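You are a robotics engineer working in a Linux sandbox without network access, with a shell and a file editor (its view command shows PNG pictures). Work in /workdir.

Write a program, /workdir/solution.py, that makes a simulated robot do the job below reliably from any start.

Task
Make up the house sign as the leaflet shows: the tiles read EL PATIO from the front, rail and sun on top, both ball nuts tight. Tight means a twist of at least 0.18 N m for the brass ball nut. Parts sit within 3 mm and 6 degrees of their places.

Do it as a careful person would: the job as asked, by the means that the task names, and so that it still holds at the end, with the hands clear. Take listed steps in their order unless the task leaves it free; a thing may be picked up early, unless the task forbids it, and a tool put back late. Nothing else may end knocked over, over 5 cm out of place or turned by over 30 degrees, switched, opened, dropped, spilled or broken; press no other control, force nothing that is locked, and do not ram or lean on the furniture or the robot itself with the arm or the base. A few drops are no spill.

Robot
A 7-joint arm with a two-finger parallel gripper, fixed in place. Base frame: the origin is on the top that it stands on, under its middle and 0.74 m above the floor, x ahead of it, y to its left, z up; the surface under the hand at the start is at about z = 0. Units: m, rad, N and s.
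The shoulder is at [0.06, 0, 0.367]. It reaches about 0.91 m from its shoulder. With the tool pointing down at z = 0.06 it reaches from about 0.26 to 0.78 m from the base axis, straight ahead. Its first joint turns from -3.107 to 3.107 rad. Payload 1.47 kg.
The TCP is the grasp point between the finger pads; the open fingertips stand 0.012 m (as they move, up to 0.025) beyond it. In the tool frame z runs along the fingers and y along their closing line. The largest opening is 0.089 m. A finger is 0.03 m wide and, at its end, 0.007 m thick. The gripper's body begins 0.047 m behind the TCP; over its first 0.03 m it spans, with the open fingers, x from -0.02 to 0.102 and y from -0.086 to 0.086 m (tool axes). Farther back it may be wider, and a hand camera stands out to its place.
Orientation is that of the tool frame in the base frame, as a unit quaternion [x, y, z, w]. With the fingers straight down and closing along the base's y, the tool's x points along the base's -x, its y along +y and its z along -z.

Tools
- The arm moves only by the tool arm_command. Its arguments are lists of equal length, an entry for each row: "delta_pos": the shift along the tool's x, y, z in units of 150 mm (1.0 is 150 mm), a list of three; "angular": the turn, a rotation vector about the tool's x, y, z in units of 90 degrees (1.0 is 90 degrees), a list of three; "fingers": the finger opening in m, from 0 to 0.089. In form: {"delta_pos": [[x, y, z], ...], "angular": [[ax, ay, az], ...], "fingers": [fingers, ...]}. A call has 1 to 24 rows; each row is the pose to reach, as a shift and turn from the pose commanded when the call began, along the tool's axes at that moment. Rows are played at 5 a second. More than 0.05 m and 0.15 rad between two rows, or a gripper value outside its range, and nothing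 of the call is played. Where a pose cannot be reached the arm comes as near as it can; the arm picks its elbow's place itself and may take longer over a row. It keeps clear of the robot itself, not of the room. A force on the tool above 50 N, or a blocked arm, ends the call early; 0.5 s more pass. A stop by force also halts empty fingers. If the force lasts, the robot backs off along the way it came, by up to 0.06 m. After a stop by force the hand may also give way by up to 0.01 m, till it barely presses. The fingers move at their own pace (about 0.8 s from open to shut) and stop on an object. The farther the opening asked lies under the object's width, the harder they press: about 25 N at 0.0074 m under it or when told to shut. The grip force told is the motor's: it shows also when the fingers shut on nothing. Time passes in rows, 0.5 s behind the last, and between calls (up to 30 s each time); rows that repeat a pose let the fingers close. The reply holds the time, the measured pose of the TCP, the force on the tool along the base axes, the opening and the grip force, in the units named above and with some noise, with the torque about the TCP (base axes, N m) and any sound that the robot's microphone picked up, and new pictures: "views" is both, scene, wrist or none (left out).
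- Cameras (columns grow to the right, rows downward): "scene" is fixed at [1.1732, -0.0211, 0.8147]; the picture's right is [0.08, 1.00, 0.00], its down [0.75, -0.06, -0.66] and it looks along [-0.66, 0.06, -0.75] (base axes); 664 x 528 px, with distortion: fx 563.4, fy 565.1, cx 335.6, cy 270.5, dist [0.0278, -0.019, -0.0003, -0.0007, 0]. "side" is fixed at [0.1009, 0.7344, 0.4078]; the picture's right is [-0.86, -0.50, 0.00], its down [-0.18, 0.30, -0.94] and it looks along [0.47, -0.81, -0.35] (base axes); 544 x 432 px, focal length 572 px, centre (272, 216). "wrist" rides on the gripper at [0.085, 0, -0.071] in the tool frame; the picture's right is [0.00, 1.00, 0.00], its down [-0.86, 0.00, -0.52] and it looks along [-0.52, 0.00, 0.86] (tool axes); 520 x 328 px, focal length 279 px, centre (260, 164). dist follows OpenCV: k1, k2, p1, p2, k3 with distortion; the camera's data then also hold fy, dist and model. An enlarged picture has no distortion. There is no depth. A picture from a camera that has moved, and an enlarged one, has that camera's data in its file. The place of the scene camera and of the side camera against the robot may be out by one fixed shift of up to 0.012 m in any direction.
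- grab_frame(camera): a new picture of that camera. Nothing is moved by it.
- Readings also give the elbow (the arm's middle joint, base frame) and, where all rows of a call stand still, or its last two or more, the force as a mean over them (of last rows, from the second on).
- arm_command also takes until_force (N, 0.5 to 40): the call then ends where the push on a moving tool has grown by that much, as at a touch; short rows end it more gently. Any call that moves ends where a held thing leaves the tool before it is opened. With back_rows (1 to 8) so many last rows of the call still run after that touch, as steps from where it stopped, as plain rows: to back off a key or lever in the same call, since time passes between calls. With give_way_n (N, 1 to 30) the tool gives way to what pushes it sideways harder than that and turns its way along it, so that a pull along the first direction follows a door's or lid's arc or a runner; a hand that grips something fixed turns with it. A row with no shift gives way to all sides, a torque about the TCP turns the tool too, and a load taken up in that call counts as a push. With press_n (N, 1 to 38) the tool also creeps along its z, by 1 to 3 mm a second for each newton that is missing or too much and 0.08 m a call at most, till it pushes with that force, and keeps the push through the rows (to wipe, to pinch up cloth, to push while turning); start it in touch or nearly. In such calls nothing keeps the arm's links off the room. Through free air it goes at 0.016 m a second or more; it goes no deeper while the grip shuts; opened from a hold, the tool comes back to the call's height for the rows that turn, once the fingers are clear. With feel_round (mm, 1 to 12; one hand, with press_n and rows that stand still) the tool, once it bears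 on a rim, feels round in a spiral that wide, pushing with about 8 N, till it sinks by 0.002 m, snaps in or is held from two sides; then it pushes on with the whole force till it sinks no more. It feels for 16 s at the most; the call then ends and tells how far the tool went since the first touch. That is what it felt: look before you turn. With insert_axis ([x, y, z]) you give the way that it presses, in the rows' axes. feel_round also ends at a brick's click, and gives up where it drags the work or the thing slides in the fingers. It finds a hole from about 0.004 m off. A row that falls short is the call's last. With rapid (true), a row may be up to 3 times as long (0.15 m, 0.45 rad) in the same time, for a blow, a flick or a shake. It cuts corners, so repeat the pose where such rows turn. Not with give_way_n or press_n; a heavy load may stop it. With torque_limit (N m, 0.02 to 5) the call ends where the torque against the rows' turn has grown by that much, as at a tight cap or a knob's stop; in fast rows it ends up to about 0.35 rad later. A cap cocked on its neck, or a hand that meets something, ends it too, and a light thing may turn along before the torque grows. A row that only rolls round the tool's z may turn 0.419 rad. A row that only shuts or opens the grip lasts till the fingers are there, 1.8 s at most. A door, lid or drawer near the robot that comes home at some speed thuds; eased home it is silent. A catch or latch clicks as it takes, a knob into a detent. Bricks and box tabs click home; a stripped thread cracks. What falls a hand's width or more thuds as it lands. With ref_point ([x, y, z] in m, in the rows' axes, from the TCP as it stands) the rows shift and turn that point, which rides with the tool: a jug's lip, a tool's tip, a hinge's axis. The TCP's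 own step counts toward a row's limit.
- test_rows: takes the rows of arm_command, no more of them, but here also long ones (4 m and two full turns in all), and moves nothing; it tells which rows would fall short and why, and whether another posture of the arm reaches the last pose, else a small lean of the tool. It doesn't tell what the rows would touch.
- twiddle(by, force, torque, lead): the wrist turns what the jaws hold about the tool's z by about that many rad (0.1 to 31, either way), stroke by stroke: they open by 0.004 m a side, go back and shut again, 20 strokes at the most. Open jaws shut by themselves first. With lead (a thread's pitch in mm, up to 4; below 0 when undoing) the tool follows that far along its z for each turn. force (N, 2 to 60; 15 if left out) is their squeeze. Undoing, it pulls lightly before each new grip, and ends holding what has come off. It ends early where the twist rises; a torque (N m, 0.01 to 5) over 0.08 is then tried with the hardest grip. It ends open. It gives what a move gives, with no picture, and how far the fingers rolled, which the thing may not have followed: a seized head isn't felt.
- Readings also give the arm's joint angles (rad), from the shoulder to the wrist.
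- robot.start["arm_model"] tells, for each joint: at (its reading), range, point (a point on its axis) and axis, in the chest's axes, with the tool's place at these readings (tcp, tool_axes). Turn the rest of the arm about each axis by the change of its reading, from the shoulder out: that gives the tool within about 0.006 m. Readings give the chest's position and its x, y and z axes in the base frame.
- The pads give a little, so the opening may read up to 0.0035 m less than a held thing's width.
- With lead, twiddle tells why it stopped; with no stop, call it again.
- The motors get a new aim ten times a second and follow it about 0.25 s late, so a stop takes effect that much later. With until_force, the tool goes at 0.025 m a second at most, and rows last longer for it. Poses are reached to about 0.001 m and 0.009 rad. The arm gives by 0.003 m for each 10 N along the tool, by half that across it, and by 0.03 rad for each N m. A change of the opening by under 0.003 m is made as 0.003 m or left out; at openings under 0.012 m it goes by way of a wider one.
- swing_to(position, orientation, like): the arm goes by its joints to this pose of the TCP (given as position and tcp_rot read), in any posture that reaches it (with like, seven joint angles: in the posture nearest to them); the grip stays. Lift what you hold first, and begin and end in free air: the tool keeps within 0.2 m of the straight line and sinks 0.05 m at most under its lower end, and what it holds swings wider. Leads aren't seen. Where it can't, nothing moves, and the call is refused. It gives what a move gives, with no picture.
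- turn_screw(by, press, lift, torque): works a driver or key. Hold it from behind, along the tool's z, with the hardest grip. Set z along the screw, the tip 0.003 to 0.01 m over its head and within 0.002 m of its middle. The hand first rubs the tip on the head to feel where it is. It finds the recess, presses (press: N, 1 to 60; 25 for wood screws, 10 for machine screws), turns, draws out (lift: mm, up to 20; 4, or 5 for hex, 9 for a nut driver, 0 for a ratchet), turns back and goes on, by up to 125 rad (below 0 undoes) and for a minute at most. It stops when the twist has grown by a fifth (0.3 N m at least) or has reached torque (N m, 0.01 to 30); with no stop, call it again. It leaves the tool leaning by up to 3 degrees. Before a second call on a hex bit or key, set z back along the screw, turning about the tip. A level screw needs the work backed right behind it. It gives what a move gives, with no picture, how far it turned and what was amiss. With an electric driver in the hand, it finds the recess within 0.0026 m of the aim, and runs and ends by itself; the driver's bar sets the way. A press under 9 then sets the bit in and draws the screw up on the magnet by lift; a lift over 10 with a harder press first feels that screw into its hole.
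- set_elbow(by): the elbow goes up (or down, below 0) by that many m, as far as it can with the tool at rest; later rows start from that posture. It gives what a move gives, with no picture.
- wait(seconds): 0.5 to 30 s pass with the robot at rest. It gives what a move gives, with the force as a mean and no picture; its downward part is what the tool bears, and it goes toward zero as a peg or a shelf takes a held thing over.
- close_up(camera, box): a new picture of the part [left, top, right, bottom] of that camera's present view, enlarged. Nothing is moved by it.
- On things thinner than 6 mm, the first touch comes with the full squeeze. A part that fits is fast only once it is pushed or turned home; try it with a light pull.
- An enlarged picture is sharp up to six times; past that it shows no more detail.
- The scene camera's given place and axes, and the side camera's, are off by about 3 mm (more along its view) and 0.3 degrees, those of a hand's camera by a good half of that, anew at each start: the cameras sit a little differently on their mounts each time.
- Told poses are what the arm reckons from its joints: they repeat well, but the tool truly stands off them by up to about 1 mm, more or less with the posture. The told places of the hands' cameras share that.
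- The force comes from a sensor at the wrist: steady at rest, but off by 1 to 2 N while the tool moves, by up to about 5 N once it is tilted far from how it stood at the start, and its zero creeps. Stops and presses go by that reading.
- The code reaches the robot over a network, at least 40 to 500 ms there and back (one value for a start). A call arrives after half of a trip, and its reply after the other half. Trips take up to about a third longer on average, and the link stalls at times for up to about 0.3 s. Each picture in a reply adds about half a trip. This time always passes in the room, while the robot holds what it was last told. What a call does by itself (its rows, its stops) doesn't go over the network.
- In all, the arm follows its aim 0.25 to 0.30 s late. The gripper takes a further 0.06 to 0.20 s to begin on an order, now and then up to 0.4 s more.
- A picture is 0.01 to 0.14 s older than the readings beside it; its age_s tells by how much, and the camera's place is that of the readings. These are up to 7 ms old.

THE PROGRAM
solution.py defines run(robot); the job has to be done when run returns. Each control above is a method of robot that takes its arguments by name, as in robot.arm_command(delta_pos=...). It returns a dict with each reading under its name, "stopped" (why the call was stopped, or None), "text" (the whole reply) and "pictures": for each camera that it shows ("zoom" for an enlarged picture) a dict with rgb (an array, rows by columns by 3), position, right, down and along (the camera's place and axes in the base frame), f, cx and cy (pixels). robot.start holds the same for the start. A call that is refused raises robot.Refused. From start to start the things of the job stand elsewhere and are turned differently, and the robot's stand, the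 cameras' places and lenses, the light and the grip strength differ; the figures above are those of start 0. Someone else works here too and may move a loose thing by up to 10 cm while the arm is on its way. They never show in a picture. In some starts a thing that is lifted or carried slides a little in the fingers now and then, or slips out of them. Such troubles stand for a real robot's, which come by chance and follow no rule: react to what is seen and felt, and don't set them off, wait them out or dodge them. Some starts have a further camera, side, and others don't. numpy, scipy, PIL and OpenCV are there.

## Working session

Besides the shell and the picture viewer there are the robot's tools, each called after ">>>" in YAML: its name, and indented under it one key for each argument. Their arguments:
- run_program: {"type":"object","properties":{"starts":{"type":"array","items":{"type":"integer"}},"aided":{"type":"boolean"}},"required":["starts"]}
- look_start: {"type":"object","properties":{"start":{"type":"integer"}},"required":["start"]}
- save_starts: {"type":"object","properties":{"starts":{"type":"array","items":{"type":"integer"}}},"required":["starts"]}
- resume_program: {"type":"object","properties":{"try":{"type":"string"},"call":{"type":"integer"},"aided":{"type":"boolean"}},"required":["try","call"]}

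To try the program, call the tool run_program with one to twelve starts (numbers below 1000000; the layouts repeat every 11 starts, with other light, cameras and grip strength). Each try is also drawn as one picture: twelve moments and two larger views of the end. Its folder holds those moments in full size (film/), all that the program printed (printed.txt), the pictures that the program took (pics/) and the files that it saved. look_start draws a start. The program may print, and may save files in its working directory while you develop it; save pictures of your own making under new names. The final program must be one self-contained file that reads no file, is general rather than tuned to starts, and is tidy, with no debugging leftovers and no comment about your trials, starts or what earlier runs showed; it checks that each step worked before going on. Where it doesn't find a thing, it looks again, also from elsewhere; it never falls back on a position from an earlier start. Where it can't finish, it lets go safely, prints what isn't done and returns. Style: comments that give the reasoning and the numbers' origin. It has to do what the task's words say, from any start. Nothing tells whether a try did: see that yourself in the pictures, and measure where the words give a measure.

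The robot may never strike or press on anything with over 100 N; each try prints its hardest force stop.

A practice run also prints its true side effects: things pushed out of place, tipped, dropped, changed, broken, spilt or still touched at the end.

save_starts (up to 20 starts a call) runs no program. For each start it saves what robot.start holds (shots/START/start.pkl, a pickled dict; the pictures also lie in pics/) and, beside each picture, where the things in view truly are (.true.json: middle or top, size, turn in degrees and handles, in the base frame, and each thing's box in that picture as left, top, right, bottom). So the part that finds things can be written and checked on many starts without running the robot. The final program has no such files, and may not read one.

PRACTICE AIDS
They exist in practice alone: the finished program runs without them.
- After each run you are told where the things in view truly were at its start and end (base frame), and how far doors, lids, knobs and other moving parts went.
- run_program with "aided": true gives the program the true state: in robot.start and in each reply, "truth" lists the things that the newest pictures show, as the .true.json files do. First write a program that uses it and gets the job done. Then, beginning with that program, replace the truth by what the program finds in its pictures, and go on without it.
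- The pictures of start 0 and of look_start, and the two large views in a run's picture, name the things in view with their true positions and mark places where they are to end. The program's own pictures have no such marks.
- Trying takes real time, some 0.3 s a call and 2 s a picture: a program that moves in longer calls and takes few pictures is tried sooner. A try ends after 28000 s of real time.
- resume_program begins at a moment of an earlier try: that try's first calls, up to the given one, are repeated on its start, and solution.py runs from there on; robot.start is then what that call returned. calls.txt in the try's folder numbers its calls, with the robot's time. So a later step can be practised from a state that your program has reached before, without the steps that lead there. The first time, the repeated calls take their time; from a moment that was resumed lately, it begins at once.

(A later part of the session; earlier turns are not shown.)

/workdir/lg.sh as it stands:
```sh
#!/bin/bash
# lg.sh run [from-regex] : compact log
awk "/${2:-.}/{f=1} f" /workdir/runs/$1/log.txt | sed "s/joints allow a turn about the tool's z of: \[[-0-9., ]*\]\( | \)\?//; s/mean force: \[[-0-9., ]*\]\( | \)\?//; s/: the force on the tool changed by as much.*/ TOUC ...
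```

>>> run_program:
  starts: [33,34,35,36,38,39,40,41,42,43,48,49]
  aided: true

```text
start 33: the program ran to its end; ended at 572 s after 364 calls; force stops 0; side effects: none; picture: runs/013_start33/film.png
truly, at the start (base frame, m): lemon tile middle [0.787, -0.217, 0.05], turned 150.0 degrees; letter e tile middle [0.303, 0.238, 0.05], turned 147.0 degrees; letter l tile middle [0.854, -0.151, 0.05], turned 150.0 degrees; flower tile middle [0.276, 0.149, 0.05], turned 147.0 degrees; letter p tile middle [0.388, 0.185, 0.05], turned 147.0 degrees; letter a tile middle [0.811, -0.126, 0.05], turned 150.0 degrees; letter t tile middle [0.318, 0.122, 0.05], turned 147.0 degrees; letter i tile middle [0.744, -0.192, 0.05], turned 150.0 degrees; letter o tile middle [0.767, -0.101, 0.05], turned 150.0 degrees; lemon tile middle [0.345, 0.211, 0.05], turned 147.0 degrees; top rail middle [0.509, 0.161, 0.016], turned 134.0 degrees; sun crest middle [0.368, -0.041, 0.044], turned 107.0 degrees; brass ball nut middle [0.575, -0.337, 0.022], turned 173.0 degrees; brass ball nut middle [0.221, 0.114, 0.022], turned 166.0 degrees; crest stand middle [0.368, -0.041, 0.013], turned 107.0 degrees; house sign leaflet middle [0.276, -0.248, 0.133], turned 134.0 degrees
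truly, at the end (base frame, m): lemon tile middle [0.394, 0.101, 0.06], turned 135.0 degrees; letter e tile middle [0.612, -0.117, 0.06], turned 135.0 degrees; letter l tile middle [0.584, -0.089, 0.06], turned 135.0 degrees; flower tile middle [0.557, -0.062, 0.06], turned 135.0 degrees; letter p tile middle [0.53, -0.034, 0.06], turned 135.0 degrees; letter a tile middle [0.503, -0.007, 0.06], turned 135.0 degrees; letter t tile middle [0.476, 0.02, 0.06], turned 135.0 degrees; letter i tile middle [0.449, 0.047, 0.06], turned 135.0 degrees; letter o tile middle [0.421, 0.074, 0.06], turned 135.0 degrees; lemon tile middle [0.638, -0.143, 0.06], turned 135.0 degrees; top rail middle [0.516, -0.021, 0.105], turned 135.0 degrees; sun crest middle [0.368, -0.041, 0.044], turned 107.0 degrees; brass ball nut middle [0.586, -0.342, 0.013], turned -155.0 degrees; brass ball nut middle [0.221, 0.114, 0.022], turned 166.0 degrees; tile stand middle [0.788, -0.165, 0.013], turned 150.0 degrees; house sign leaflet middle [0.276, -0.248, 0.133], turned 134.0 degrees
ble: the arm was stopped on its way (the held thing left the tool; the commanded pose is now the measured one)
real 556 cpu 16 calls 364

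start 34: the program ran to its end; ended at 636 s after 327 calls; force stops 0; side effects: none; picture: runs/013_start34/film.png
truly, at the start (base frame, m): lemon tile middle [0.675, -0.263, 0.05], turned 132.0 degrees; letter e tile middle [0.215, 0.362, 0.05], turned 167.0 degrees; letter l tile middle [0.759, -0.221, 0.05], turned 132.0 degrees; flower tile middle [0.219, 0.268, 0.05], turned 167.0 degrees; letter p tile middle [0.312, 0.339, 0.05], turned 167.0 degrees; letter a tile middle [0.725, -0.184, 0.05], turned 132.0 degrees; letter t tile middle [0.267, 0.257, 0.05], turned 167.0 degrees; letter i tile middle [0.641, -0.226, 0.05], turned 132.0 degrees; letter o tile middle [0.691, -0.147, 0.05], turned 132.0 degrees; lemon tile middle [0.264, 0.35, 0.05], turned 167.0 degrees; top rail middle [0.611, 0.118, 0.016], turned 139.0 degrees; sun crest middle [0.372, -0.031, 0.044], turned 121.0 degrees; brass ball nut middle [0.595, -0.258, 0.022], turned 147.0 degrees; brass ball nut middle [0.184, 0.087, 0.022], turned 130.0 degrees; tile stand middle [0.253, 0.306, 0.013], turned 167.0 degrees
truly, at the end (base frame, m): lemon tile middle [0.359, 0.137, 0.06], turned 135.0 degrees; letter e tile middle [0.576, -0.081, 0.06], turned 135.0 degrees; letter l tile middle [0.548, -0.054, 0.06], turned 135.0 degrees; flower tile middle [0.521, -0.026, 0.06], turned 135.0 degrees; letter p tile middle [0.495, 0.0, 0.06], turned 135.0 degrees; letter a tile middle [0.467, 0.028, 0.06], turned 135.0 degrees; letter t tile middle [0.44, 0.055, 0.06], turned 135.0 degrees; letter i tile middle [0.413, 0.082, 0.06], turned 135.0 degrees; letter o tile middle [0.386, 0.109, 0.06], turned 135.0 degrees; lemon tile middle [0.603, -0.108, 0.06], turned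 135.0 degrees; top rail middle [0.614, 0.12, 0.016], turned 139.0 degrees; sun crest middle [0.372, -0.031, 0.044], turned 121.0 degrees; brass ball nut middle [0.595, -0.258, 0.022], turned 147.0 degrees; brass ball nut middle [0.184, 0.087, 0.022], turned 130.0 degrees; crest stand middle [0.372, -0.031, 0.013], turned 121.0 degrees; tile stand middle [0.691, -0.214, 0.013], turned 132.0 degrees
rouble: lost it stopped in row 4: the held thing left the tool; the commanded pose is now the measured one 0.0
real 579 cpu 13 calls 327

start 35: the program ran to its end; ended at 1113 s after 497 calls; force stops 0; side effects: none; picture: runs/013_start35/film.png
truly, at the start (base frame, m): lemon tile middle [0.749, -0.301, 0.05], turned 152.0 degrees; letter e tile middle [0.301, 0.284, 0.05], turned 126.0 degrees; letter l tile middle [0.814, -0.234, 0.05], turned 152.0 degrees; flower tile middle [0.243, 0.211, 0.05], turned 126.0 degrees; letter p tile middle [0.36, 0.203, 0.05], turned 126.0 degrees; letter a tile middle [0.77, -0.21, 0.05], turned 152.0 degrees; letter t tile middle [0.273, 0.171, 0.05], turned 126.0 degrees; letter i tile middle [0.705, -0.277, 0.05], turned 152.0 degrees; letter o tile middle [0.726, -0.186, 0.05], turned 152.0 degrees; lemon tile middle [0.331, 0.244, 0.05], turned 126.0 degrees; top rail middle [0.63, 0.066, 0.016], turned 140.0 degrees; sun crest middle [0.416, -0.038, 0.044], turned 152.0 degrees; brass ball nut middle [0.564, -0.379, 0.022], turned 172.0 degrees; brass ball nut middle [0.381, 0.081, 0.022], turned 138.0 degrees; tile stand middle [0.294, 0.217, 0.013], turned 126.0 degrees
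truly, at the end (base frame, m): lemon tile middle [0.428, 0.066, 0.06], turned 135.0 degrees; letter e tile middle [0.646, -0.152, 0.06], turned 135.0 degrees; letter l tile middle [0.619, -0.124, 0.06], turned 135.0 degrees; flower tile middle [0.592, -0.097, 0.06], turned 135.0 degrees; letter p tile middle [0.565, -0.07, 0.06], turned 135.0 degrees; letter a tile middle [0.538, -0.044, 0.06], turned 135.0 degrees; letter t tile middle [0.511, -0.016, 0.06], turned 135.0 degrees; letter i tile middle [0.484, 0.011, 0.06], turned 135.0 degrees; letter o tile middle [0.456, 0.039, 0.06], turned 135.0 degrees; lemon tile middle [0.674, -0.179, 0.06], turned 135.0 degrees; top rail middle [0.551, -0.057, 0.105], turned 135.0 degrees; sun crest middle [0.551, -0.057, 0.139], turned 135.0 degrees; brass ball nut middle [0.696, -0.201, 0.128], turned -70.0 degrees; brass ball nut middle [0.407, 0.088, 0.128], turned -107.0 degrees; crest stand middle [0.416, -0.04, 0.013], turned 152.0 degrees; tile stand middle [0.748, -0.25, 0.013], turned 152.0 degrees
real 1041 cpu 31 calls 497

start 36: the program ran to its end; ended at 1032 s after 443 calls; force stops 0; side effects: none; picture: runs/013_start36/film.png
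truly, at the start (base frame, m): lemon tile middle [0.7, -0.258, 0.05], turned 143.0 degrees; letter e tile middle [0.244, 0.295, 0.05], turned 142.0 degrees; letter l tile middle [0.774, -0.201, 0.05], turned 143.0 degrees; flower tile middle [0.209, 0.209, 0.05], turned 142.0 degrees; letter p tile middle [0.323, 0.234, 0.05], turned 142.0 degrees; letter a tile middle [0.734, -0.171, 0.05], turned 143.0 degrees; letter t tile middle [0.248, 0.178, 0.05], turned 142.0 degrees; letter i tile middle [0.66, -0.228, 0.05], turned 143.0 degrees; letter o tile middle [0.694, -0.141, 0.05], turned 143.0 degrees; lemon tile middle [0.284, 0.265, 0.05], turned 142.0 degrees; top rail middle [0.562, 0.136, 0.016], turned 130.0 degrees; sun crest middle [0.374, -0.002, 0.044], turned 108.0 degrees; brass ball nut middle [0.618, -0.279, 0.022], turned 40.0 degrees; brass ball nut middle [0.195, 0.009, 0.022], turned 109.0 degrees; tile stand middle [0.256, 0.229, 0.013], turned 142.0 degrees; crest stand middle [0.374, -0.002, 0.013], turned 108.0 degrees
truly, at the end (base frame, m): lemon tile middle [0.394, 0.101, 0.06], turned 135.0 degrees; letter e tile middle [0.611, -0.116, 0.06], turned 135.0 degrees; letter l tile middle [0.584, -0.089, 0.06], turned 135.0 degrees; flower tile middle [0.557, -0.062, 0.06], turned 135.0 degrees; letter p tile middle [0.53, -0.035, 0.06], turned 135.0 degrees; letter a tile middle [0.502, -0.008, 0.06], turned 135.0 degrees; letter t tile middle [0.475, 0.02, 0.06], turned 135.0 degrees; letter i tile middle [0.448, 0.046, 0.06], turned 135.0 degrees; letter o tile middle [0.421, 0.074, 0.06], turned 135.0 degrees; lemon tile middle [0.638, -0.143, 0.06], turned 135.0 degrees; top rail middle [0.516, -0.021, 0.105], turned 135.0 degrees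; sun crest middle [0.516, -0.021, 0.139], turned 135.0 degrees; brass ball nut middle [0.66, -0.165, 0.128], turned 162.0 degrees; brass ball nut middle [0.372, 0.123, 0.128], turned -71.0 degrees; crest stand middle [0.374, -0.002, 0.013], turned 108.0 degrees; tile stand middle [0.707, -0.207, 0.013], turned 143.0 degrees
real 954 cpu 25 calls 443

start 38: the program ran to its end; ended at 165 s after 107 calls; force stops 0; side effects: none; picture: runs/013_start38/film.png
truly, at the start (base frame, m): lemon tile middle [0.719, -0.29, 0.05], turned 102.0 degrees; letter e tile middle [0.306, 0.172, 0.05], turned 148.0 degrees; letter l tile middle [0.812, -0.295, 0.05], turned 102.0 degrees; flower tile middle [0.28, 0.082, 0.05], turned 148.0 degrees; letter p tile middle [0.391, 0.119, 0.05], turned 148.0 degrees; letter a tile middle [0.802, -0.246, 0.05], turned 102.0 degrees; letter t tile middle [0.323, 0.056, 0.05], turned 148.0 degrees; letter i tile middle [0.708, -0.241, 0.05], turned 102.0 degrees; letter o tile middle [0.791, -0.198, 0.05], turned 102.0 degrees; lemon tile middle [0.349, 0.146, 0.05], turned 148.0 degrees; top rail middle [0.555, 0.056, 0.016], turned -49.0 degrees; sun crest middle [0.397, -0.088, 0.044], turned 143.0 degrees; brass ball nut middle [0.628, -0.358, 0.022], turned 133.0 degrees; brass ball nut middle [0.253, -0.082, 0.022], turned 132.0 degrees; crest stand middle [0.397, -0.088, 0.013], turned 143.0 degrees; tile stand middle [0.325, 0.107, 0.013], turned 148.0 degrees
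truly, at the end (base frame, m): lemon tile middle [0.719, -0.29, 0.05], turned 102.0 degrees; letter e tile middle [0.306, 0.172, 0.05], turned 148.0 degrees; letter l tile middle [0.812, -0.295, 0.05], turned 102.0 degrees; flower tile middle [0.28, 0.082, 0.05], turned 148.0 degrees; letter p tile middle [0.391, 0.119, 0.05], turned 148.0 degrees; letter a tile middle [0.802, -0.246, 0.05], turned 102.0 degrees; letter t tile middle [0.323, 0.056, 0.05], turned 148.0 degrees; letter i tile middle [0.708, -0.241, 0.05], turned 102.0 degrees; letter o tile middle [0.791, -0.198, 0.05], turned 102.0 degrees; lemon tile middle [0.638, -0.214, 0.06], turned 135.0 degrees; top rail middle [0.555, 0.056, 0.016], turned -49.0 degrees; sun crest middle [0.397, -0.088, 0.044], turned 143.0 degrees; brass ball nut middle [0.628, -0.358, 0.022], turned 133.0 degrees; brass ball nut middle [0.253, -0.082, 0.022], turned 132.0 degrees; tile stand middle [0.758, -0.256, 0.013], turned 102.0 degrees
<run_path>.Trouble: the A tile could not be gripped
real 171 cpu 29 calls 107

start 39: the program ran to its end; ended at 967 s after 424 calls; force stops 0; side effects: none; picture: runs/013_start39/film.png
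truly, at the start (base frame, m): lemon tile middle [0.72, -0.393, 0.05], turned 162.0 degrees; letter e tile middle [0.303, 0.247, 0.05], turned 112.0 degrees; letter l tile middle [0.773, -0.315, 0.05], turned 162.0 degrees; flower tile middle [0.229, 0.19, 0.05], turned 112.0 degrees; letter p tile middle [0.34, 0.154, 0.05], turned 112.0 degrees; letter a tile middle [0.725, -0.3, 0.05], turned 162.0 degrees; letter t tile middle [0.247, 0.144, 0.05], turned 112.0 degrees; letter i tile middle [0.673, -0.377, 0.05], turned 162.0 degrees; letter o tile middle [0.678, -0.284, 0.05], turned 162.0 degrees; lemon tile middle [0.321, 0.2, 0.05], turned 112.0 degrees; top rail middle [0.564, -0.026, 0.016], turned -32.0 degrees; sun crest middle [0.229, -0.069, 0.044], turned 163.0 degrees; brass ball nut middle [0.596, -0.422, 0.022], turned 57.0 degrees; brass ball nut middle [0.204, 0.082, 0.022], turned 130.0 degrees; tile stand middle [0.28, 0.184, 0.013], turned 112.0 degrees; crest stand middle [0.229, -0.069, 0.013], turned 163.0 degrees
truly, at the end (base frame, m): lemon tile middle [0.359, -0.005, 0.06], turned 135.0 degrees; letter e tile middle [0.576, -0.222, 0.06], turned 135.0 degrees; letter l tile middle [0.548, -0.195, 0.06], turned 135.0 degrees; flower tile middle [0.521, -0.168, 0.06], turned 135.0 degrees; letter p tile middle [0.494, -0.141, 0.06], turned 135.0 degrees; letter a tile middle [0.467, -0.114, 0.06], turned 135.0 degrees; letter t tile middle [0.44, -0.086, 0.06], turned 135.0 degrees; letter i tile middle [0.413, -0.059, 0.06], turned 135.0 degrees; letter o tile middle [0.386, -0.032, 0.06], turned 135.0 degrees; lemon tile middle [0.604, -0.25, 0.06], turned 135.0 degrees; top rail middle [0.481, -0.127, 0.105], turned -45.0 degrees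; sun crest middle [0.229, -0.069, 0.044], turned 163.0 degrees; brass ball nut middle [0.625, -0.271, 0.129], turned 179.0 degrees; brass ball nut middle [0.393, 0.073, 0.013], turned -110.0 degrees; tile stand middle [0.279, 0.184, 0.013], turned 112.0 degrees; crest stand middle [0.229, -0.069, 0.013], turned 163.0 degrees
ble: the arm was stopped on its way (the held thing left the tool; the commanded pose is now the measured one)
real 842 cpu 19 calls 424

start 40: the program ran to its end; ended at 1087 s after 425 calls; force stops 0; side effects: none; picture: runs/013_start40/film.png
truly, at the start (base frame, m): lemon tile middle [0.712, -0.342, 0.05], turned 142.0 degrees; letter e tile middle [0.286, 0.298, 0.05], turned 113.0 degrees; letter l tile middle [0.787, -0.286, 0.05], turned 142.0 degrees; flower tile middle [0.213, 0.24, 0.05], turned 113.0 degrees; letter p tile middle [0.325, 0.205, 0.05], turned 113.0 degrees; letter a tile middle [0.747, -0.255, 0.05], turned 142.0 degrees; letter t tile middle [0.232, 0.194, 0.05], turned 113.0 degrees; letter i tile middle [0.673, -0.311, 0.05], turned 142.0 degrees; letter o tile middle [0.708, -0.225, 0.05], turned 142.0 degrees; lemon tile middle [0.306, 0.252, 0.05], turned 113.0 degrees; top rail middle [0.582, 0.031, 0.016], turned -57.0 degrees; sun crest middle [0.295, -0.086, 0.044], turned 116.0 degrees; brass ball nut middle [0.557, -0.316, 0.022], turned 111.0 degrees; brass ball nut middle [0.229, 0.003, 0.022], turned 155.0 degrees; tile stand middle [0.264, 0.234, 0.013], turned 113.0 degrees
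truly, at the end (base frame, m): lemon tile middle [0.358, 0.065, 0.06], turned 135.0 degrees; letter e tile middle [0.576, -0.152, 0.06], turned 135.0 degrees; letter l tile middle [0.548, -0.124, 0.06], turned 135.0 degrees; flower tile middle [0.521, -0.097, 0.06], turned 135.0 degrees; letter p tile middle [0.494, -0.07, 0.06], turned 135.0 degrees; letter a tile middle [0.467, -0.043, 0.06], turned 135.0 degrees; letter t tile middle [0.44, -0.016, 0.06], turned 135.0 degrees; letter i tile middle [0.413, 0.011, 0.06], turned 135.0 degrees; letter o tile middle [0.386, 0.038, 0.06], turned 135.0 degrees; lemon tile middle [0.603, -0.179, 0.06], turned 135.0 degrees; top rail middle [0.481, -0.057, 0.105], turned -45.0 degrees; sun crest middle [0.48, -0.057, 0.139], turned 135.0 degrees; brass ball nut middle [0.625, -0.201, 0.129], turned -126.0 degrees; brass ball nut middle [0.337, 0.088, 0.129], turned -84.0 degrees; crest stand middle [0.295, -0.086, 0.013], turned 116.0 degrees
real 962 cpu 18 calls 425

start 41: the program ran to its end; ended at 1100 s after 446 calls; force stops 0; side effects: none; picture: runs/013_start41/film.png
truly, at the start (base frame, m): lemon tile middle [0.653, -0.391, 0.05], turned 150.0 degrees; letter e tile middle [0.27, 0.22, 0.05], turned 128.0 degrees; letter l tile middle [0.72, -0.326, 0.05], turned 150.0 degrees; flower tile middle [0.215, 0.145, 0.05], turned 128.0 degrees; letter p tile middle [0.332, 0.141, 0.05], turned 128.0 degrees; letter a tile middle [0.677, -0.301, 0.05], turned 150.0 degrees; letter t tile middle [0.246, 0.105, 0.05], turned 128.0 degrees; letter i tile middle [0.61, -0.366, 0.05], turned 150.0 degrees; letter o tile middle [0.633, -0.276, 0.05], turned 150.0 degrees; lemon tile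 middle [0.301, 0.181, 0.05], turned 128.0 degrees; top rail middle [0.572, -0.082, 0.016], turned 134.0 degrees; sun crest middle [0.231, -0.102, 0.044], turned 153.0 degrees; brass ball nut middle [0.485, -0.516, 0.022], turned 136.0 degrees; brass ball nut middle [0.191, 0.052, 0.022], turned 155.0 degrees; tile stand middle [0.266, 0.153, 0.013], turned 128.0 degrees; crest stand middle [0.231, -0.102, 0.013], turned 153.0 degrees
truly, at the end (base frame, m): lemon tile middle [0.323, -0.04, 0.06], turned 135.0 degrees; letter e tile middle [0.541, -0.257, 0.06], turned 135.0 degrees; letter l tile middle [0.513, -0.23, 0.06], turned 135.0 degrees; flower tile middle [0.486, -0.203, 0.06], turned 135.0 degrees; letter p tile middle [0.459, -0.176, 0.06], turned 135.0 degrees; letter a tile middle [0.432, -0.149, 0.06], turned 135.0 degrees; letter t tile middle [0.405, -0.122, 0.06], turned 135.0 degrees; letter i tile middle [0.378, -0.095, 0.06], turned 135.0 degrees; letter o tile middle [0.35, -0.067, 0.06], turned 135.0 degrees; lemon tile middle [0.568, -0.285, 0.06], turned 135.0 degrees; top rail middle [0.446, -0.162, 0.105], turned 135.0 degrees; sun crest middle [0.446, -0.162, 0.139], turned 135.0 degrees; brass ball nut middle [0.59, -0.307, 0.128], turned -104.0 degrees; brass ball nut middle [0.301, -0.018, 0.128], turned 66.0 degrees; tile stand middle [0.654, -0.34, 0.013], turned 150.0 degrees; crest stand middle [0.231, -0.102, 0.013], turned 153.0 degrees
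real 934 cpu 21 calls 446

start 42: the program ran to its end; ended at 1128 s after 444 calls; force stops 0; side effects: none; picture: runs/013_start42/film.png
truly, at the start (base frame, m): lemon tile middle [0.723, -0.334, 0.05], turned 131.0 degrees; letter e tile middle [0.294, 0.237, 0.05], turned 128.0 degrees; letter l tile middle [0.807, -0.293, 0.05], turned 131.0 degrees; flower tile middle [0.239, 0.162, 0.05], turned 128.0 degrees; letter p tile middle [0.356, 0.158, 0.05], turned 128.0 degrees; letter a tile middle [0.774, -0.256, 0.05], turned 131.0 degrees; letter t tile middle [0.27, 0.122, 0.05], turned 128.0 degrees; letter i tile middle [0.69, -0.296, 0.05], turned 131.0 degrees; letter o tile middle [0.741, -0.218, 0.05], turned 131.0 degrees; lemon tile middle [0.325, 0.197, 0.05], turned 128.0 degrees; top rail middle [0.574, 0.062, 0.016], turned 141.0 degrees; sun crest middle [0.343, -0.047, 0.044], turned 129.0 degrees; brass ball nut middle [0.567, -0.285, 0.022], turned 68.0 degrees; brass ball nut middle [0.241, 0.069, 0.022], turned 122.0 degrees; house sign leaflet middle [0.349, -0.351, 0.133], turned 126.0 degrees; crest stand middle [0.343, -0.047, 0.013], turned 129.0 degrees
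truly, at the end (base frame, m): lemon tile middle [0.394, 0.031, 0.06], turned 135.0 degrees; letter e tile middle [0.611, -0.187, 0.06], turned 135.0 degrees; letter l tile middle [0.584, -0.159, 0.06], turned 135.0 degrees; flower tile middle [0.557, -0.132, 0.06], turned 135.0 degrees; letter p tile middle [0.53, -0.105, 0.06], turned 135.0 degrees; letter a tile middle [0.503, -0.078, 0.06], turned 135.0 degrees; letter t tile middle [0.476, -0.051, 0.06], turned 135.0 degrees; letter i tile middle [0.449, -0.024, 0.06], turned 135.0 degrees; letter o tile middle [0.422, 0.003, 0.06], turned 135.0 degrees; lemon tile middle [0.639, -0.214, 0.06], turned 135.0 degrees; top rail middle [0.517, -0.092, 0.105], turned 135.0 degrees; sun crest middle [0.517, -0.091, 0.139], turned 135.0 degrees; brass ball nut middle [0.66, -0.236, 0.128], turned -176.0 degrees; brass ball nut middle [0.372, 0.052, 0.128], turned -115.0 degrees; crest stand middle [0.343, -0.047, 0.013], turned 129.0 degrees; tile stand middle [0.74, -0.285, 0.013], turned 131.0 degrees
real 939 cpu 18 calls 444

start 43: the program ran to its end; ended at 1098 s after 489 calls; force stops 0; side effects: ns crest is still touched; picture: runs/013_start43/film.png
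truly, at the start (base frame, m): lemon tile middle [0.751, -0.325, 0.05], turned 151.0 degrees; letter e tile middle [0.246, 0.235, 0.05], turned 158.0 degrees; letter l tile middle [0.816, -0.259, 0.05], turned 151.0 degrees; flower tile middle [0.235, 0.143, 0.05], turned 158.0 degrees; letter p tile middle [0.339, 0.198, 0.05], turned 158.0 degrees; letter a tile middle [0.773, -0.235, 0.05], turned 151.0 degrees; letter t tile middle [0.282, 0.124, 0.05], turned 158.0 degrees; letter i tile middle [0.707, -0.301, 0.05], turned 151.0 degrees; letter o tile middle [0.729, -0.21, 0.05], turned 151.0 degrees; lemon tile middle [0.292, 0.217, 0.05], turned 158.0 degrees; top rail middle [0.68, -0.043, 0.016], turned -46.0 degrees; sun crest middle [0.254, -0.085, 0.044], turned 135.0 degrees; brass ball nut middle [0.538, -0.341, 0.022], turned 118.0 degrees; brass ball nut middle [0.333, -0.024, 0.022], turned 153.0 degrees; tile stand middle [0.275, 0.175, 0.013], turned 158.0 degrees; crest stand middle [0.254, -0.085, 0.013], turned 135.0 degrees
truly, at the end (base frame, m): lemon tile middle [0.393, 0.03, 0.06], turned 135.0 degrees; letter e tile middle [0.611, -0.187, 0.06], turned 135.0 degrees; letter l tile middle [0.584, -0.16, 0.06], turned 135.0 degrees; flower tile middle [0.557, -0.133, 0.06], turned 135.0 degrees; letter p tile middle [0.53, -0.106, 0.06], turned 135.0 degrees; letter a tile middle [0.503, -0.079, 0.06], turned 135.0 degrees; letter t tile middle [0.475, -0.052, 0.06], turned 135.0 degrees; letter i tile middle [0.448, -0.024, 0.06], turned 135.0 degrees; letter o tile middle [0.421, 0.003, 0.06], turned 135.0 degrees; lemon tile middle [0.638, -0.214, 0.06], turned 135.0 degrees; top rail middle [0.516, -0.092, 0.105], turned -45.0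 degrees; sun crest middle [0.516, -0.093, 0.139], turned 135.0 degrees; brass ball nut middle [0.66, -0.236, 0.128], turned -123.0 degrees; brass ball nut middle [0.372, 0.052, 0.128], turned -89.0 degrees; crest stand middle [0.255, -0.086, 0.013], turned 135.0 degrees; house sign leaflet middle [0.349, -0.357, 0.133], turned 137.0 degrees
<run_path>.Trouble: the sun does not go into its place
real 1046 cpu 17 calls 489

start 48: the program ran to its end; ended at 1151 s after 484 calls; force stops 0; side effects: none; picture: runs/013_start48/film.png
truly, at the start (base frame, m): lemon tile middle [0.695, -0.327, 0.05], turned 100.0 degrees; letter e tile middle [0.268, 0.235, 0.05], turned 126.0 degrees; letter l tile middle [0.788, -0.337, 0.05], turned 100.0 degrees; flower tile middle [0.211, 0.162, 0.05], turned 126.0 degrees; letter p tile middle [0.328, 0.155, 0.05], turned 126.0 degrees; letter a tile middle [0.779, -0.287, 0.05], turned 100.0 degrees; letter t tile middle [0.24, 0.121, 0.05], turned 126.0 degrees; letter i tile middle [0.687, -0.278, 0.05], turned 100.0 degrees; letter o tile middle [0.771, -0.238, 0.05], turned 100.0 degrees; lemon tile middle [0.298, 0.195, 0.05], turned 126.0 degrees; top rail middle [0.556, 0.047, 0.016], turned 133.0 degrees; sun crest middle [0.37, -0.063, 0.044], turned 128.0 degrees; brass ball nut middle [0.549, -0.314, 0.022], turned 47.0 degrees; brass ball nut middle [0.148, 0.058, 0.022], turned 141.0 degrees; house sign leaflet middle [0.277, -0.273, 0.133], turned 130.0 degrees; crest stand middle [0.37, -0.063, 0.013], turned 128.0 degrees
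truly, at the end (base frame, m): lemon tile middle [0.359, 0.066, 0.06], turned 135.0 degrees; letter e tile middle [0.576, -0.151, 0.06], turned 135.0 degrees; letter l tile middle [0.548, -0.124, 0.06], turned 135.0 degrees; flower tile middle [0.521, -0.097, 0.06], turned 135.0 degrees; letter p tile middle [0.495, -0.07, 0.06], turned 135.0 degrees; letter a tile middle [0.467, -0.043, 0.06], turned 135.0 degrees; letter t tile middle [0.44, -0.016, 0.06], turned 135.0 degrees; letter i tile middle [0.413, 0.011, 0.06], turned 135.0 degrees; letter o tile middle [0.386, 0.038, 0.06], turned 135.0 degrees; lemon tile middle [0.603, -0.179, 0.06], turned 135.0 degrees; top rail middle [0.481, -0.057, 0.105], turned 135.0 degrees; sun crest middle [0.481, -0.056, 0.139], turned 135.0 degrees; brass ball nut middle [0.625, -0.201, 0.128], turned 165.0 degrees; brass ball nut middle [0.337, 0.088, 0.128], turned -97.0 degrees; crest stand middle [0.37, -0.063, 0.013], turned 128.0 degrees; tile stand middle [0.262, 0.168, 0.013], turned 126.0 degrees
real 1056 cpu 50 calls 484

start 49: the program ran to its end; ended at 726 s after 395 calls; force stops 0; side effects: ns rail is still touched; picture: runs/013_start49/film.png
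truly, at the start (base frame, m): lemon tile middle [0.719, -0.29, 0.05], turned 102.0 degrees; letter e tile middle [0.306, 0.172, 0.05], turned 148.0 degrees; letter l tile middle [0.812, -0.295, 0.05], turned 102.0 degrees; flower tile middle [0.28, 0.082, 0.05], turned 148.0 degrees; letter p tile middle [0.391, 0.119, 0.05], turned 148.0 degrees; letter a tile middle [0.802, -0.246, 0.05], turned 102.0 degrees; letter t tile middle [0.323, 0.056, 0.05], turned 148.0 degrees; letter i tile middle [0.708, -0.241, 0.05], turned 102.0 degrees; letter o tile middle [0.791, -0.198, 0.05], turned 102.0 degrees; lemon tile middle [0.349, 0.146, 0.05], turned 148.0 degrees; top rail middle [0.555, 0.056, 0.016], turned -49.0 degrees; sun crest middle [0.397, -0.088, 0.044], turned 143.0 degrees; brass ball nut middle [0.628, -0.358, 0.022], turned 133.0 degrees; brass ball nut middle [0.253, -0.082, 0.022], turned 132.0 degrees; crest stand middle [0.397, -0.088, 0.013], turned 143.0 degrees; tile stand middle [0.325, 0.107, 0.013], turned 148.0 degrees
truly, at the end (base frame, m): lemon tile middle [0.394, 0.03, 0.06], turned 135.0 degrees; letter e tile middle [0.611, -0.187, 0.06], turned 135.0 degrees; letter l tile middle [0.584, -0.159, 0.06], turned 135.0 degrees; flower tile middle [0.557, -0.133, 0.06], turned 135.0 degrees; letter p tile middle [0.529, -0.105, 0.06], turned 135.0 degrees; letter a tile middle [0.502, -0.078, 0.06], turned 135.0 degrees; letter t tile middle [0.475, -0.051, 0.06], turned 135.0 degrees; letter i tile middle [0.448, -0.024, 0.06], turned 135.0 degrees; letter o tile middle [0.421, 0.003, 0.06], turned 135.0 degrees; lemon tile middle [0.639, -0.214, 0.06], turned 135.0 degrees; top rail middle [0.556, 0.056, 0.106], turned -49.0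 degrees; sun crest middle [0.397, -0.088, 0.044], turned 143.0 degrees; brass ball nut middle [0.628, -0.358, 0.022], turned 133.0 degrees; brass ball nut middle [0.253, -0.082, 0.022], turned 132.0 degrees; crest stand middle [0.397, -0.088, 0.013], turned 143.0 degrees; tile stand middle [0.325, 0.107, 0.013], turned 148.0 degrees
<run_path>.Trouble: lost it None 0.0147
real 687 cpu 30 calls 395
```

```bash
cd /workdir
for s in 33 39; do echo == $s; tac runs/013_start$s/log.txt | awk '{print} /^grip/{exit}' | tac > /tmp/x; grep -vE "^ *(TEXT|File|~|\^|keep|self|raise|_run|Job|bench|return)" /tmp/x | sed 's/ q \[.*\]//' | cut -c1-200; done
```

```text
== 33
grip nut [3.1416 0.     0.    ] [0.     0.     0.0378] 0.028
  [349] arm_c t548.9 n2  [0.4439, -0.0935, 0.3269] F [0.2, 0.0, 0.6] M [0.01, 0.03, -0.02] o 0.0889 
travel 0.0 0.0 0.02 [ 0.5739 -0.3368  0.1478] [-0.58    0.694   0.      1.585  -0.      0.8628 -0.5884]
  [350] swing t552.8 n0  [0.5738, -0.3371, 0.1483] F [-0.2, -0.2, 0.3] M [0.02, -0.02, -0.01] o 0.0889 
refine nut 0.9883 [ 0.5744 -0.3375  0.    ] 0.7452
  [353] arm_c t555.6 n2  [0.5738, -0.3368, 0.1476] F [-0.2, 0.1, 0.1] M [-0.03, -0.03, -0.02] o 0.0424 
  [354] arm_c t556.5 n1  [0.574, -0.3379, 0.1476] F [0.2, 0.1, 0.6] M [-0.02, 0.03, -0.01] o 0.0424 
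  [355] arm_c t561.5 n11 {'until_force': 6} [0.5747, -0.3378, 0.0378] F [-0.5, -0.1, 0.6] M [0.0, -0.06, -0.02] o 0.0424 
  [356] arm_c t562.9 n2  [0.5746, -0.3377, 0.0379] F [-0.5, 0.0, 1.0] M [-0.04, -0.09, -0.02] o 0.0273 
  [359] arm_c t565.7 n5  [0.5752, -0.3378, 0.0582] F [0.1, 0.1, -0.6] M [-0.02, 0.04, -0.02] o 0.0273 
  [360] arm_c t567.3 n5  [0.5741, -0.3374, 0.1472] F [-0.3, 0.0, -0.7] M [0.0, -0.03, -0.02] o 0.0273 
travel 0.0 0.0 0.02 [ 0.6592 -0.1666  0.2618] [-0.2706  0.5716 -0.0001  1.4411 -0.001   1.1274 -2.6246]
  [361] swing t569.2 n0  [0.597, -0.3072, 0.17] F [0.4, 2.4, 1.6] M [-0.25, 0.02, -0.01] o 0.0 the held thing left the tool; the commanded pose is now the measured one
Traceback (most recent call last):
<run_path>.Trouble: the arm was stopped on its way (the held thing left the tool; the commanded pose is now the measured one)

   TRUE HELD brass ball nut [0.586, -0.342, 0.013] err [-25.4  26.8 140.6] yaw -155.0 26 tilt 83
   TRUE HELD brass ball nut [0.586, -0.342, 0.013] err [-25.4  26.8 140.6] yaw -155.0 26 tilt 83
== 39
grip nut [ 3.0939 -0.     -0.5455] [0.003  0.     0.0372] 0.028
  [409] arm_c t943.8 n2  [0.6242, -0.2722, 0.2552] F [-0.8, 1.4, 0.6] M [-0.21, -0.12, -0.01] o 0.0884 
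travel 0.0 0.0 0.02 [0.244  0.0815 0.1406] [ 0.3192 -0.2447  0.0014  2.8983  0.1515  0.8256  0.2072]
  [410] swing t946.4 n0  [0.2434, 0.0813, 0.1407] F [-0.6, 1.2, 0.8] M [-0.17, -0.11, 0.04] o 0.0884 
refine nut 0.972 [0.2048 0.0809 0.    ] -0.1716
  [413] arm_c t949.7 n2  [0.2441, 0.0811, 0.1404] F [-0.6, 1.2, 0.9] M [-0.16, -0.12, 0.04] o 0.0416 
  [414] arm_c t950.6 n1  [0.2453, 0.0811, 0.1401] F [-0.5, 1.2, 0.6] M [-0.16, -0.09, 0.05] o 0.0416 
  [415] arm_c t955.8 n11 {'until_force': 6} [0.2076, 0.0805, 0.0375] F [-0.9, 1.3, 0.9] M [-0.18, -0.17, 0.06] o 0.0416 
  [416] arm_c t957.3 n2  [0.2075, 0.0804, 0.0376] F [-0.8, 1.2, 0.8] M [-0.19, -0.15, 0.06] o 0.0276 
  [419] arm_c t960.5 n5  [0.2149, 0.0804, 0.0558] F [-0.5, 1.5, -0.1] M [-0.21, -0.1, 0.06] o 0.0276 
  [420] arm_c t962.2 n5  [0.2452, 0.0813, 0.141] F [-0.7, 1.2, 0.1] M [-0.18, -0.13, 0.06] o 0.0276 
travel 0.0 0.0 0.02 [0.3355 0.014  0.2615] [-0.1955 -0.655   0.002   2.8387  0.4268  0.977   1.3957]
  [421] swing t963.8 n0  [0.2758, 0.0708, 0.1706] F [-1.3, 1.1, 1.3] M [-0.18, -0.24, 0.01] o 0.0 the held thing left the tool; the commanded pose is now the measured one
Traceback (most recent call last):
<run_path>.Trouble: the arm was stopped on its way (the held thing left the tool; the commanded pose is now the measured one)

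   TRUE HELD brass ball nut [0.393, 0.073, 0.013] err [146.7 -56.9  97.9] yaw -110.0 -28 tilt 83
   TRUE HELD brass ball nut [0.393, 0.073, 0.013] err [146.7 -56.9  97.9] yaw -110.0 -28 tilt 83
```

```bash
cd /workdir && for s in 34 49; do echo == $s; tac runs/013_start$s/log.txt | awk '{print} /^grip/{exit}' | tac > /tmp/x; grep -vE "^ *(TEXT|File|~|\^|keep|self|raise|_run|Job|bench|return)" /tmp/x | sed 's/ q \[.*\]//' | cut -c1-200; done; grep -h "TEXT" runs/013*/log.txt | sed "s/joints allow a turn about the tool's z of: \[[-0-9., ]*\]//; s/mean force: \[[-0-9., ]*\]//; s/[0-9.]\+/N/g" | sort | uniq -c | sort -rn | cut -c1-250 | head -20
```

```text
== 34
grip rail [0.     3.1416 0.    ] [-0.    -0.     0.029] 0.022
  [313] arm_c t608.8 n2  [0.3584, 0.136, 0.2075] F [0.1, -0.5, 0.0] M [0.1, 0.0, 0.0] o 0.0888 
travel 0.0 0.0 0.02 [0.6714 0.179  0.2118] [ 0.2846  0.6813 -0.      1.4093 -0.      1.051  -0.5009]
  [314] swing t612.0 n0  [0.6715, 0.1787, 0.2114] F [0.6, -0.6, -0.1] M [0.12, 0.05, 0.0] o 0.0888 
refine rail 0.9552 [0.6108 0.1183 0.    ] 139.5093
  [317] arm_c t616.0 n2  [0.6714, 0.179, 0.2114] F [0.0, -0.6, 0.0] M [0.12, -0.02, 0.0] o 0.0421 
travel 0.0 0.0 0.02 [0.6108 0.1183 0.139 ] [ 0.2113  0.5588 -0.      1.8464 -0.      0.7363  0.9179]
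  [318] swing t618.9 n0  [0.6105, 0.1183, 0.1387] F [0.0, -0.3, 0.5] M [0.07, -0.03, 0.01] o 0.0421 
  [319] arm_c t624.3 n11 {'until_force': 6} [0.611, 0.1187, 0.0293] F [-0.2, -0.2, -0.2] M [0.06, -0.05, 0.0] o 0.0421 
  [320] arm_c t626.0 n2  [0.6106, 0.1184, 0.0289] F [-0.2, -0.7, 0.1] M [0.17, 0.06, 0.04] o 0.0219 
  [323] arm_c t630.0 n5  [0.6102, 0.118, 0.0486] F [0.2, -0.4, -4.3] M [0.09, 0.02, 0.0] o 0.0219 
  [324] arm_c t631.7 n5  [0.6105, 0.1181, 0.1136] F [-0.1, -0.6, 0.1] M [0.11, -0.01, 0.0] o 0.0 stopped in row 4: the held thing left the tool; the commanded pose is now the measured one
Traceback (most recent call last):
<run_path>.Trouble: lost it stopped in row 4: the held thing left the tool; the commanded pose is now the measured one 0.0

   TRUE HELD top rail [0.614, 0.12, 0.016] err [ 1.5 -3.8 84.3] yaw 139.0 140 tilt 0
   TRUE HELD top rail [0.614, 0.12, 0.016] err [ 1.5 -3.8 84.3] yaw 139.0 140 tilt 0
== 49
grip rail [0.     3.1416 0.    ] [-0.    -0.     0.029] 0.022
  [381] arm_c t700.1 n2  [0.394, 0.031, 0.2062] F [0.4, -0.3, -0.5] M [0.05, 0.05, -0.01] o 0.0888 
travel 0.0 0.0 0.02 [0.6142 0.1188 0.2124] [ 0.2113  0.4442  0.      1.7903 -0.0001  0.9073 -0.5742]
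  [382] swing t702.9 n0  [0.6142, 0.1193, 0.2125] F [0.3, 0.0, -0.7] M [0.0, 0.04, 0.0] o 0.0888 
refine rail 1.0 [0.5555 0.0565 0.    ] 130.4099
  [385] arm_c t706.7 n2  [0.6141, 0.1189, 0.2126] F [0.2, -0.1, -0.5] M [0.02, 0.03, -0.01] o 0.0416 
travel 0.0 0.0 0.02 [0.5555 0.0565 0.139 ] [ 0.1136  0.389   0.      2.1282 -0.0001  0.6246  0.979 ]
  [386] swing t709.5 n0  [0.5554, 0.0562, 0.1389] F [0.0, -0.2, -0.4] M [0.03, 0.0, -0.01] o 0.0416 
  [387] arm_c t714.7 n11 {'until_force': 6} [0.5553, 0.0566, 0.0286] F [0.3, -0.3, -0.6] M [0.04, 0.04, 0.0] o 0.0416 
  [388] arm_c t716.6 n2  [0.5549, 0.0564, 0.0287] F [0.1, -0.9, -0.5] M [0.26, 0.2, -0.04] o 0.0221 
  [391] arm_c t720.1 n5  [0.5557, 0.0565, 0.049] F [0.5, -0.4, -1.2] M [0.07, 0.08, -0.02] o 0.0212 
  [392] arm_c t721.8 n5  [0.5551, 0.0568, 0.1386] F [0.2, -0.7, -4.9] M [0.12, 0.03, -0.01] o 0.0147 
Traceback (most recent call last):
<run_path>.Trouble: lost it None 0.0147

   TRUE HELD top rail [0.556, 0.056, 0.106] err [ 1.  -0.1 20. ] yaw -49.0 131 tilt 0
   TRUE HELD top rail [0.556, 0.056, 0.106] err [ 1.  -0.1 20. ] yaw -49.0 131 tilt 0
   1542      TEXT 
    790      TEXT  | 
    332      TEXT  | stopped in row N: the force on the tool changed by as much as was asked; the commanded pose now lies on the row's line, as far along as the tool got
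     31      TEXT  | fingers rolled: N | strokes: N | stopped: the twist at the wrist rose to the torque asked for
     30      TEXT  | fingers rolled: N | strokes: N
      2      TEXT heard: thud | stopped: the held thing left the tool; the commanded pose is now the measured one
      1      TEXT  | stopped in row N: the held thing left the tool; the commanded pose is now the measured one
```

```bash
cd /workdir && tac runs/013_start43/log.txt | awk '{print} /^grip/{exit}' | tac > /tmp/x; grep -vE "^ *(TEXT|File|~|\^|keep|self|raise|_run|Job|bench|return)" /tmp/x | sed 's/ q \[.*\]//' | cut -c1-170 | sed -n '7,42p'; tail -3 /tmp/x | cut -c1-200; echo; ./lg.sh 013_start38 "^park" 200 | grep -vE "^ *(TEXT|File|~|\^|keep|self|raise|_run|Job|bench|return)" | head -28
```

```text
  [415] arm_c t993.4 n2  [0.2569, -0.0891, 0.1722] F [-0.2, 0.5, 0.2] M [-0.06, -0.05, 0.0] o 0.0244 
  [416] arm_c t994.2 n1  [0.256, -0.0878, 0.1722] F [-0.3, 0.5, -0.5] M [-0.05, -0.06, 0.0] o 0.0244 
  [417] arm_c t999.2 n11 {'until_force': 6} [0.2561, -0.0879, 0.0626] F [-0.7, 0.5, 0.2] M [-0.06, -0.12, 0.0] o 0.0244 
  [418] arm_c t1000.9 n2  [0.2559, -0.0878, 0.0626] F [-0.6, 0.3, 0.2] M [-0.03, -0.1, -0.01] o 0.0059 
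  [421] arm_c t1003.7 n5  [0.2552, -0.0874, 0.0823] F [-0.6, 0.4, -0.8] M [-0.04, -0.11, -0.01] o 0.0059 
  [422] arm_c t1005.4 n5  [0.2555, -0.0878, 0.1731] F [-0.6, 0.6, -0.9] M [-0.08, -0.1, -0.01] o 0.0059 
travel 0.0 0.0 0.02 [ 0.5176 -0.095   0.2676] [-0.2471  0.1674  0.0013  1.9896  0.0997  1.1385  0.4923]
  [423] swing t1007.4 n0  [0.518, -0.0949, 0.2678] F [-0.6, 0.2, -0.4] M [-0.02, -0.11, -0.02] o 0.0059 
   TRUE HELD sun crest [0.517, -0.093, 0.231] err [ 3.5 -0.7 17. ] yaw 135.0 135 tilt 1
   TRUE OFF house sign leaflet [0.349, -0.357, 0.133] err [ 2.  -3.6  0.5] yaw 137.0 137 tilt 0
  [426] arm_c t1009.5 n1  [0.5178, -0.0949, 0.2706] F [-0.6, 0.3, -0.6] M [-0.03, -0.11, -0.01] o 0.0059 
  [427] arm_c t1013.6 n9 {'until_force': 4} [0.5173, -0.0951, 0.1833] F [-1.3, 0.9, -0.4] M [-0.01, -0.09, -0.01] o 0.0059 
attempt 0 0
  [428] arm_c t1016.8 n24 {'until_force': 4} [0.5173, -0.0948, 0.1745] F [-0.5, 0.8, 0.2] M [-0.08, -0.07, 0.0] o 0.0059 stopped in row 13: the force on the tool changed 
feel sun [ 0.3623  0.1439 16.8999] [ 0.8 -0.1  0.6]
  [429] arm_c t1018.1 n23 {'until_force': 4} [0.5173, -0.0947, 0.1745] F [-0.6, 1.0, 0.5] M [-0.11, -0.08, 0.0] o 0.0059 stopped in row 4: the force on the tool changed b
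feel sun [ 0.4332  0.0733 16.8999] [0.7 0.1 0.9]
  [430] arm_c t1019.3 n3  [0.5175, -0.0955, 0.1865] F [-0.5, 0.4, -0.9] M [-0.04, -0.08, -0.01] o 0.0059 
  [431] arm_c t1020.5 n1 {'until_force': 4} [0.5151, -0.0973, 0.188] F [-0.1, 1.0, 0.3] M [-0.02, -0.13, -0.01] o 0.0059 stopped in row 1: the force on the tool changed b
attempt 0 6.5
  [432] arm_c t1022.2 n24 {'until_force': 4} [0.5158, -0.0962, 0.1853] F [1.4, 2.4, -1.6] M [0.05, -0.21, 0.0] o 0.0059 stopped in row 5: the force on the tool changed by
feel sun [ 0.4326  1.6444 27.702 ] [ 1.5  1.4 -1.9]
  [433] arm_c t1025.7 n24 {'until_force': 4} [0.516, -0.096, 0.1748] F [1.0, 3.2, 0.4] M [0.02, -0.24, 0.0] o 0.0059 stopped in row 15: the force on the tool changed by a
feel sun [ 0.3013  1.4159 17.1952] [1.1 2.2 0.1]
  [434] arm_c t1027.2 n24 {'until_force': 4} [0.5159, -0.0964, 0.1748] F [-0.1, 3.0, 0.9] M [0.05, -0.21, -0.02] o 0.0059 stopped in row 5: the force on the tool changed 
feel sun [ 0.3019  1.5242 17.2082] [0.  2.  0.6]
slid 3.2082
  [435] arm_c t1028.1 n1  [0.5161, -0.0965, 0.1775] F [1.3, 4.0, -1.3] M [0.19, -0.16, 0.02] o 0.0059 
  [436] arm_c t1029.0 n1 {'until_force': 4} [0.5174, -0.0955, 0.1778] F [-2.3, 1.3, -0.9] M [-0.01, -0.04, -0.01] o 0.0059 
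attempt 0 0
  [437] arm_c t1030.8 n24 {'until_force': 4} [0.5178, -0.0947, 0.1746] F [-1.5, 1.2, 0.0] M [-0.09, -0.11, 0.0] o 0.0059 stopped in row 6: the force on the tool changed b
feel sun [ 0.2527 -0.3867 13.8004] [ 0.8 -0.1  0.9]
  [438] arm_c t1032.3 n20 {'until_force': 4} [0.5178, -0.0947, 0.1746] F [-1.3, 0.7, 0.4] M [-0.06, -0.15, -0.02] o 0.0059 stopped in row 4: the force on the tool changed
feel sun [ 0.1537 -0.428  13.7956] [ 1.  -0.6  1.3]
  [439] arm_c t1033.1 n1  [0.5182, -0.0947, 0.1786] F [-1.9, 1.1, -0.4] M [-0.07, -0.07, -0.01] o 0.0059 
  [440] arm_c t1033.9 n1 {'until_force': 4} [0.517, -0.094, 0.1788] F [0.6, -1.5, -1.4] M [-0.23, -0.27, -0.01] o 0.0059 
   TRUE OFF house sign leaflet [0.349, -0.357, 0.133] err [ 2.  -3.6  0.5] yaw 137.0 137 tilt 0
   TRUE HELD sun crest [0.516, -0.093, 0.139] err [ 3.2 -0.3 13.1] yaw 135.0 135 tilt 0
   TRUE OFF house sign leaflet [0.349, -0.357, 0.133] err [ 2.  -3.6  0.5] yaw 137.0 137 tilt 0

park A tile
grip A tile [ 2.8472 -0.     -1.3277] [0.0098 0.     0.0772] 0.008
  [70] arm_c t115.7 n2  [0.6374, -0.2138, 0.2081] F [0.3, 0.4, 0.4] M [-0.05, 0.04, 0.01] o 0.0888 q [-0.333, 0.607, -0.026, 1.543, 0.019, 0.988, 0.419] 
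travel 0.0 0.0 0.02 [ 0.7993 -0.2379  0.1992] [-0.1192  1.1488 -0.0015  0.8523 -0.9838  1.0539 -1.4208]
  [71] swing t118.9 n0  [0.7994, -0.2379, 0.1989] F [0.2, -0.2, 0.2] M [0.03, 0.03, 0.01] o 0.0888 q [-0.122, 1.152, 0.005, 0.848, -0.993, 1.059, -1.415] 
refine tile stand 0.0 [ 0.7574 -0.2568  0.    ] 102.0372
travel 0.0 0.0 0.02 [ 0.8065 -0.1873  0.2858] [-0.1898  0.9753 -0.0014  0.7974 -0.236   1.075  -0.074 ]
  [74] swing t122.9 n0  [0.8062, -0.1868, 0.2856] F [0.4, -0.1, 0.3] M [0.02, 0.07, 0.0] o 0.0888 q [-0.208, 0.974, 0.042, 0.801, -0.274, 1.077, -0.059] 
again tile stand 0.8023 [ 0.7614 -0.2558] 102.0
refine tile stand 1.0 [ 0.7575 -0.2563  0.    ] 102.0237
grip A tile [ 2.8472 -0.     -1.3277] [0.0098 0.     0.0772] 0.008
  [77] arm_c t126.0 n2  [0.8063, -0.187, 0.2858] F [0.4, -0.1, 0.4] M [0.03, 0.06, 0.0] o 0.0888 q [-0.209, 0.974, 0.042, 0.799, -0.276, 1.077, -0.061] 
travel 0.0 0.0 0.02 [ 0.7995 -0.2373  0.1992] [-0.1182  1.1497 -0.0015  0.8507 -0.9833  1.0552 -1.4208]
  [78] swing t128.3 n0  [0.7997, -0.2375, 0.1994] F [0.4, -0.3, 0.0] M [0.01, 0.03, -0.01] o 0.0888 q [-0.126, 1.148, 0.012, 0.853, -1.0, 1.056, -1.414] 
refine tile stand 0.0 [ 0.7575 -0.2563  0.    ] 102.0237
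travel 0.0 0.0 0.02 [ 0.8067 -0.1868  0.2858] [-0.189   0.9757 -0.0014  0.7967 -0.2362  1.0756 -0.0732]
  [81] swing t132.3 n0  [0.8064, -0.1868, 0.2853] F [0.4, -0.1, 0.2] M [0.02, 0.05, 0.01] o 0.0888 q [-0.211, 0.972, 0.047, 0.806, -0.283, 1.073, -0.058] 
again tile stand 0.8049 [ 0.7615 -0.2553] 102.0
refine tile stand 1.0 [ 0.7573 -0.2563  0.    ] 101.9854
grip A tile [ 2.8472 -0.     -1.3277] [0.0098 0.     0.0772] 0.008
  [84] arm_c t135.4 n2  [0.8066, -0.1869, 0.2856] F [0.3, -0.1, -0.1] M [0.02, 0.04, 0.0] o 0.0888 q [-0.209, 0.976, 0.047, 0.798, -0.283, 1.079, -0.056] 
travel 0.0 0.0 0.02 [ 0.7992 -0.2374  0.1992] [-0.1183  1.1488 -0.0015  0.8522 -0.9835  1.0553 -1.4199]
  [85] swing t137.8 n0  [0.7994, -0.2372, 0.1995] F [0.7, 0.2, 0.0] M [-0.05, 0.07, -0.06] o 0.0888 q [-0.126, 1.148, 0.014, 0.853, -1.0, 1.058, -1.417] 
refine tile stand 0.0 [ 0.7573 -0.2563  0.    ] 101.9854
travel 0.0 0.0 0.02 [ 0.8064 -0.1868  0.2858] [-0.1892  0.9736 -0.0014  0.8004 -0.2364  1.074  -0.0729]
  [88] swing t141.8 n0  [0.8062, -0.187, 0.2854] F [0.3, -0.3, 0.1] M [0.04, 0.03, 0.0] o 0.0888 q [-0.188, 0.974, -0.002, 0.801, -0.239, 1.072, -0.073] 
again tile stand 0.8017 [ 0.7613 -0.2553] 102.0
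refine tile stand 1.0 [ 0.7575 -0.2562  0.    ] 102.0698
```

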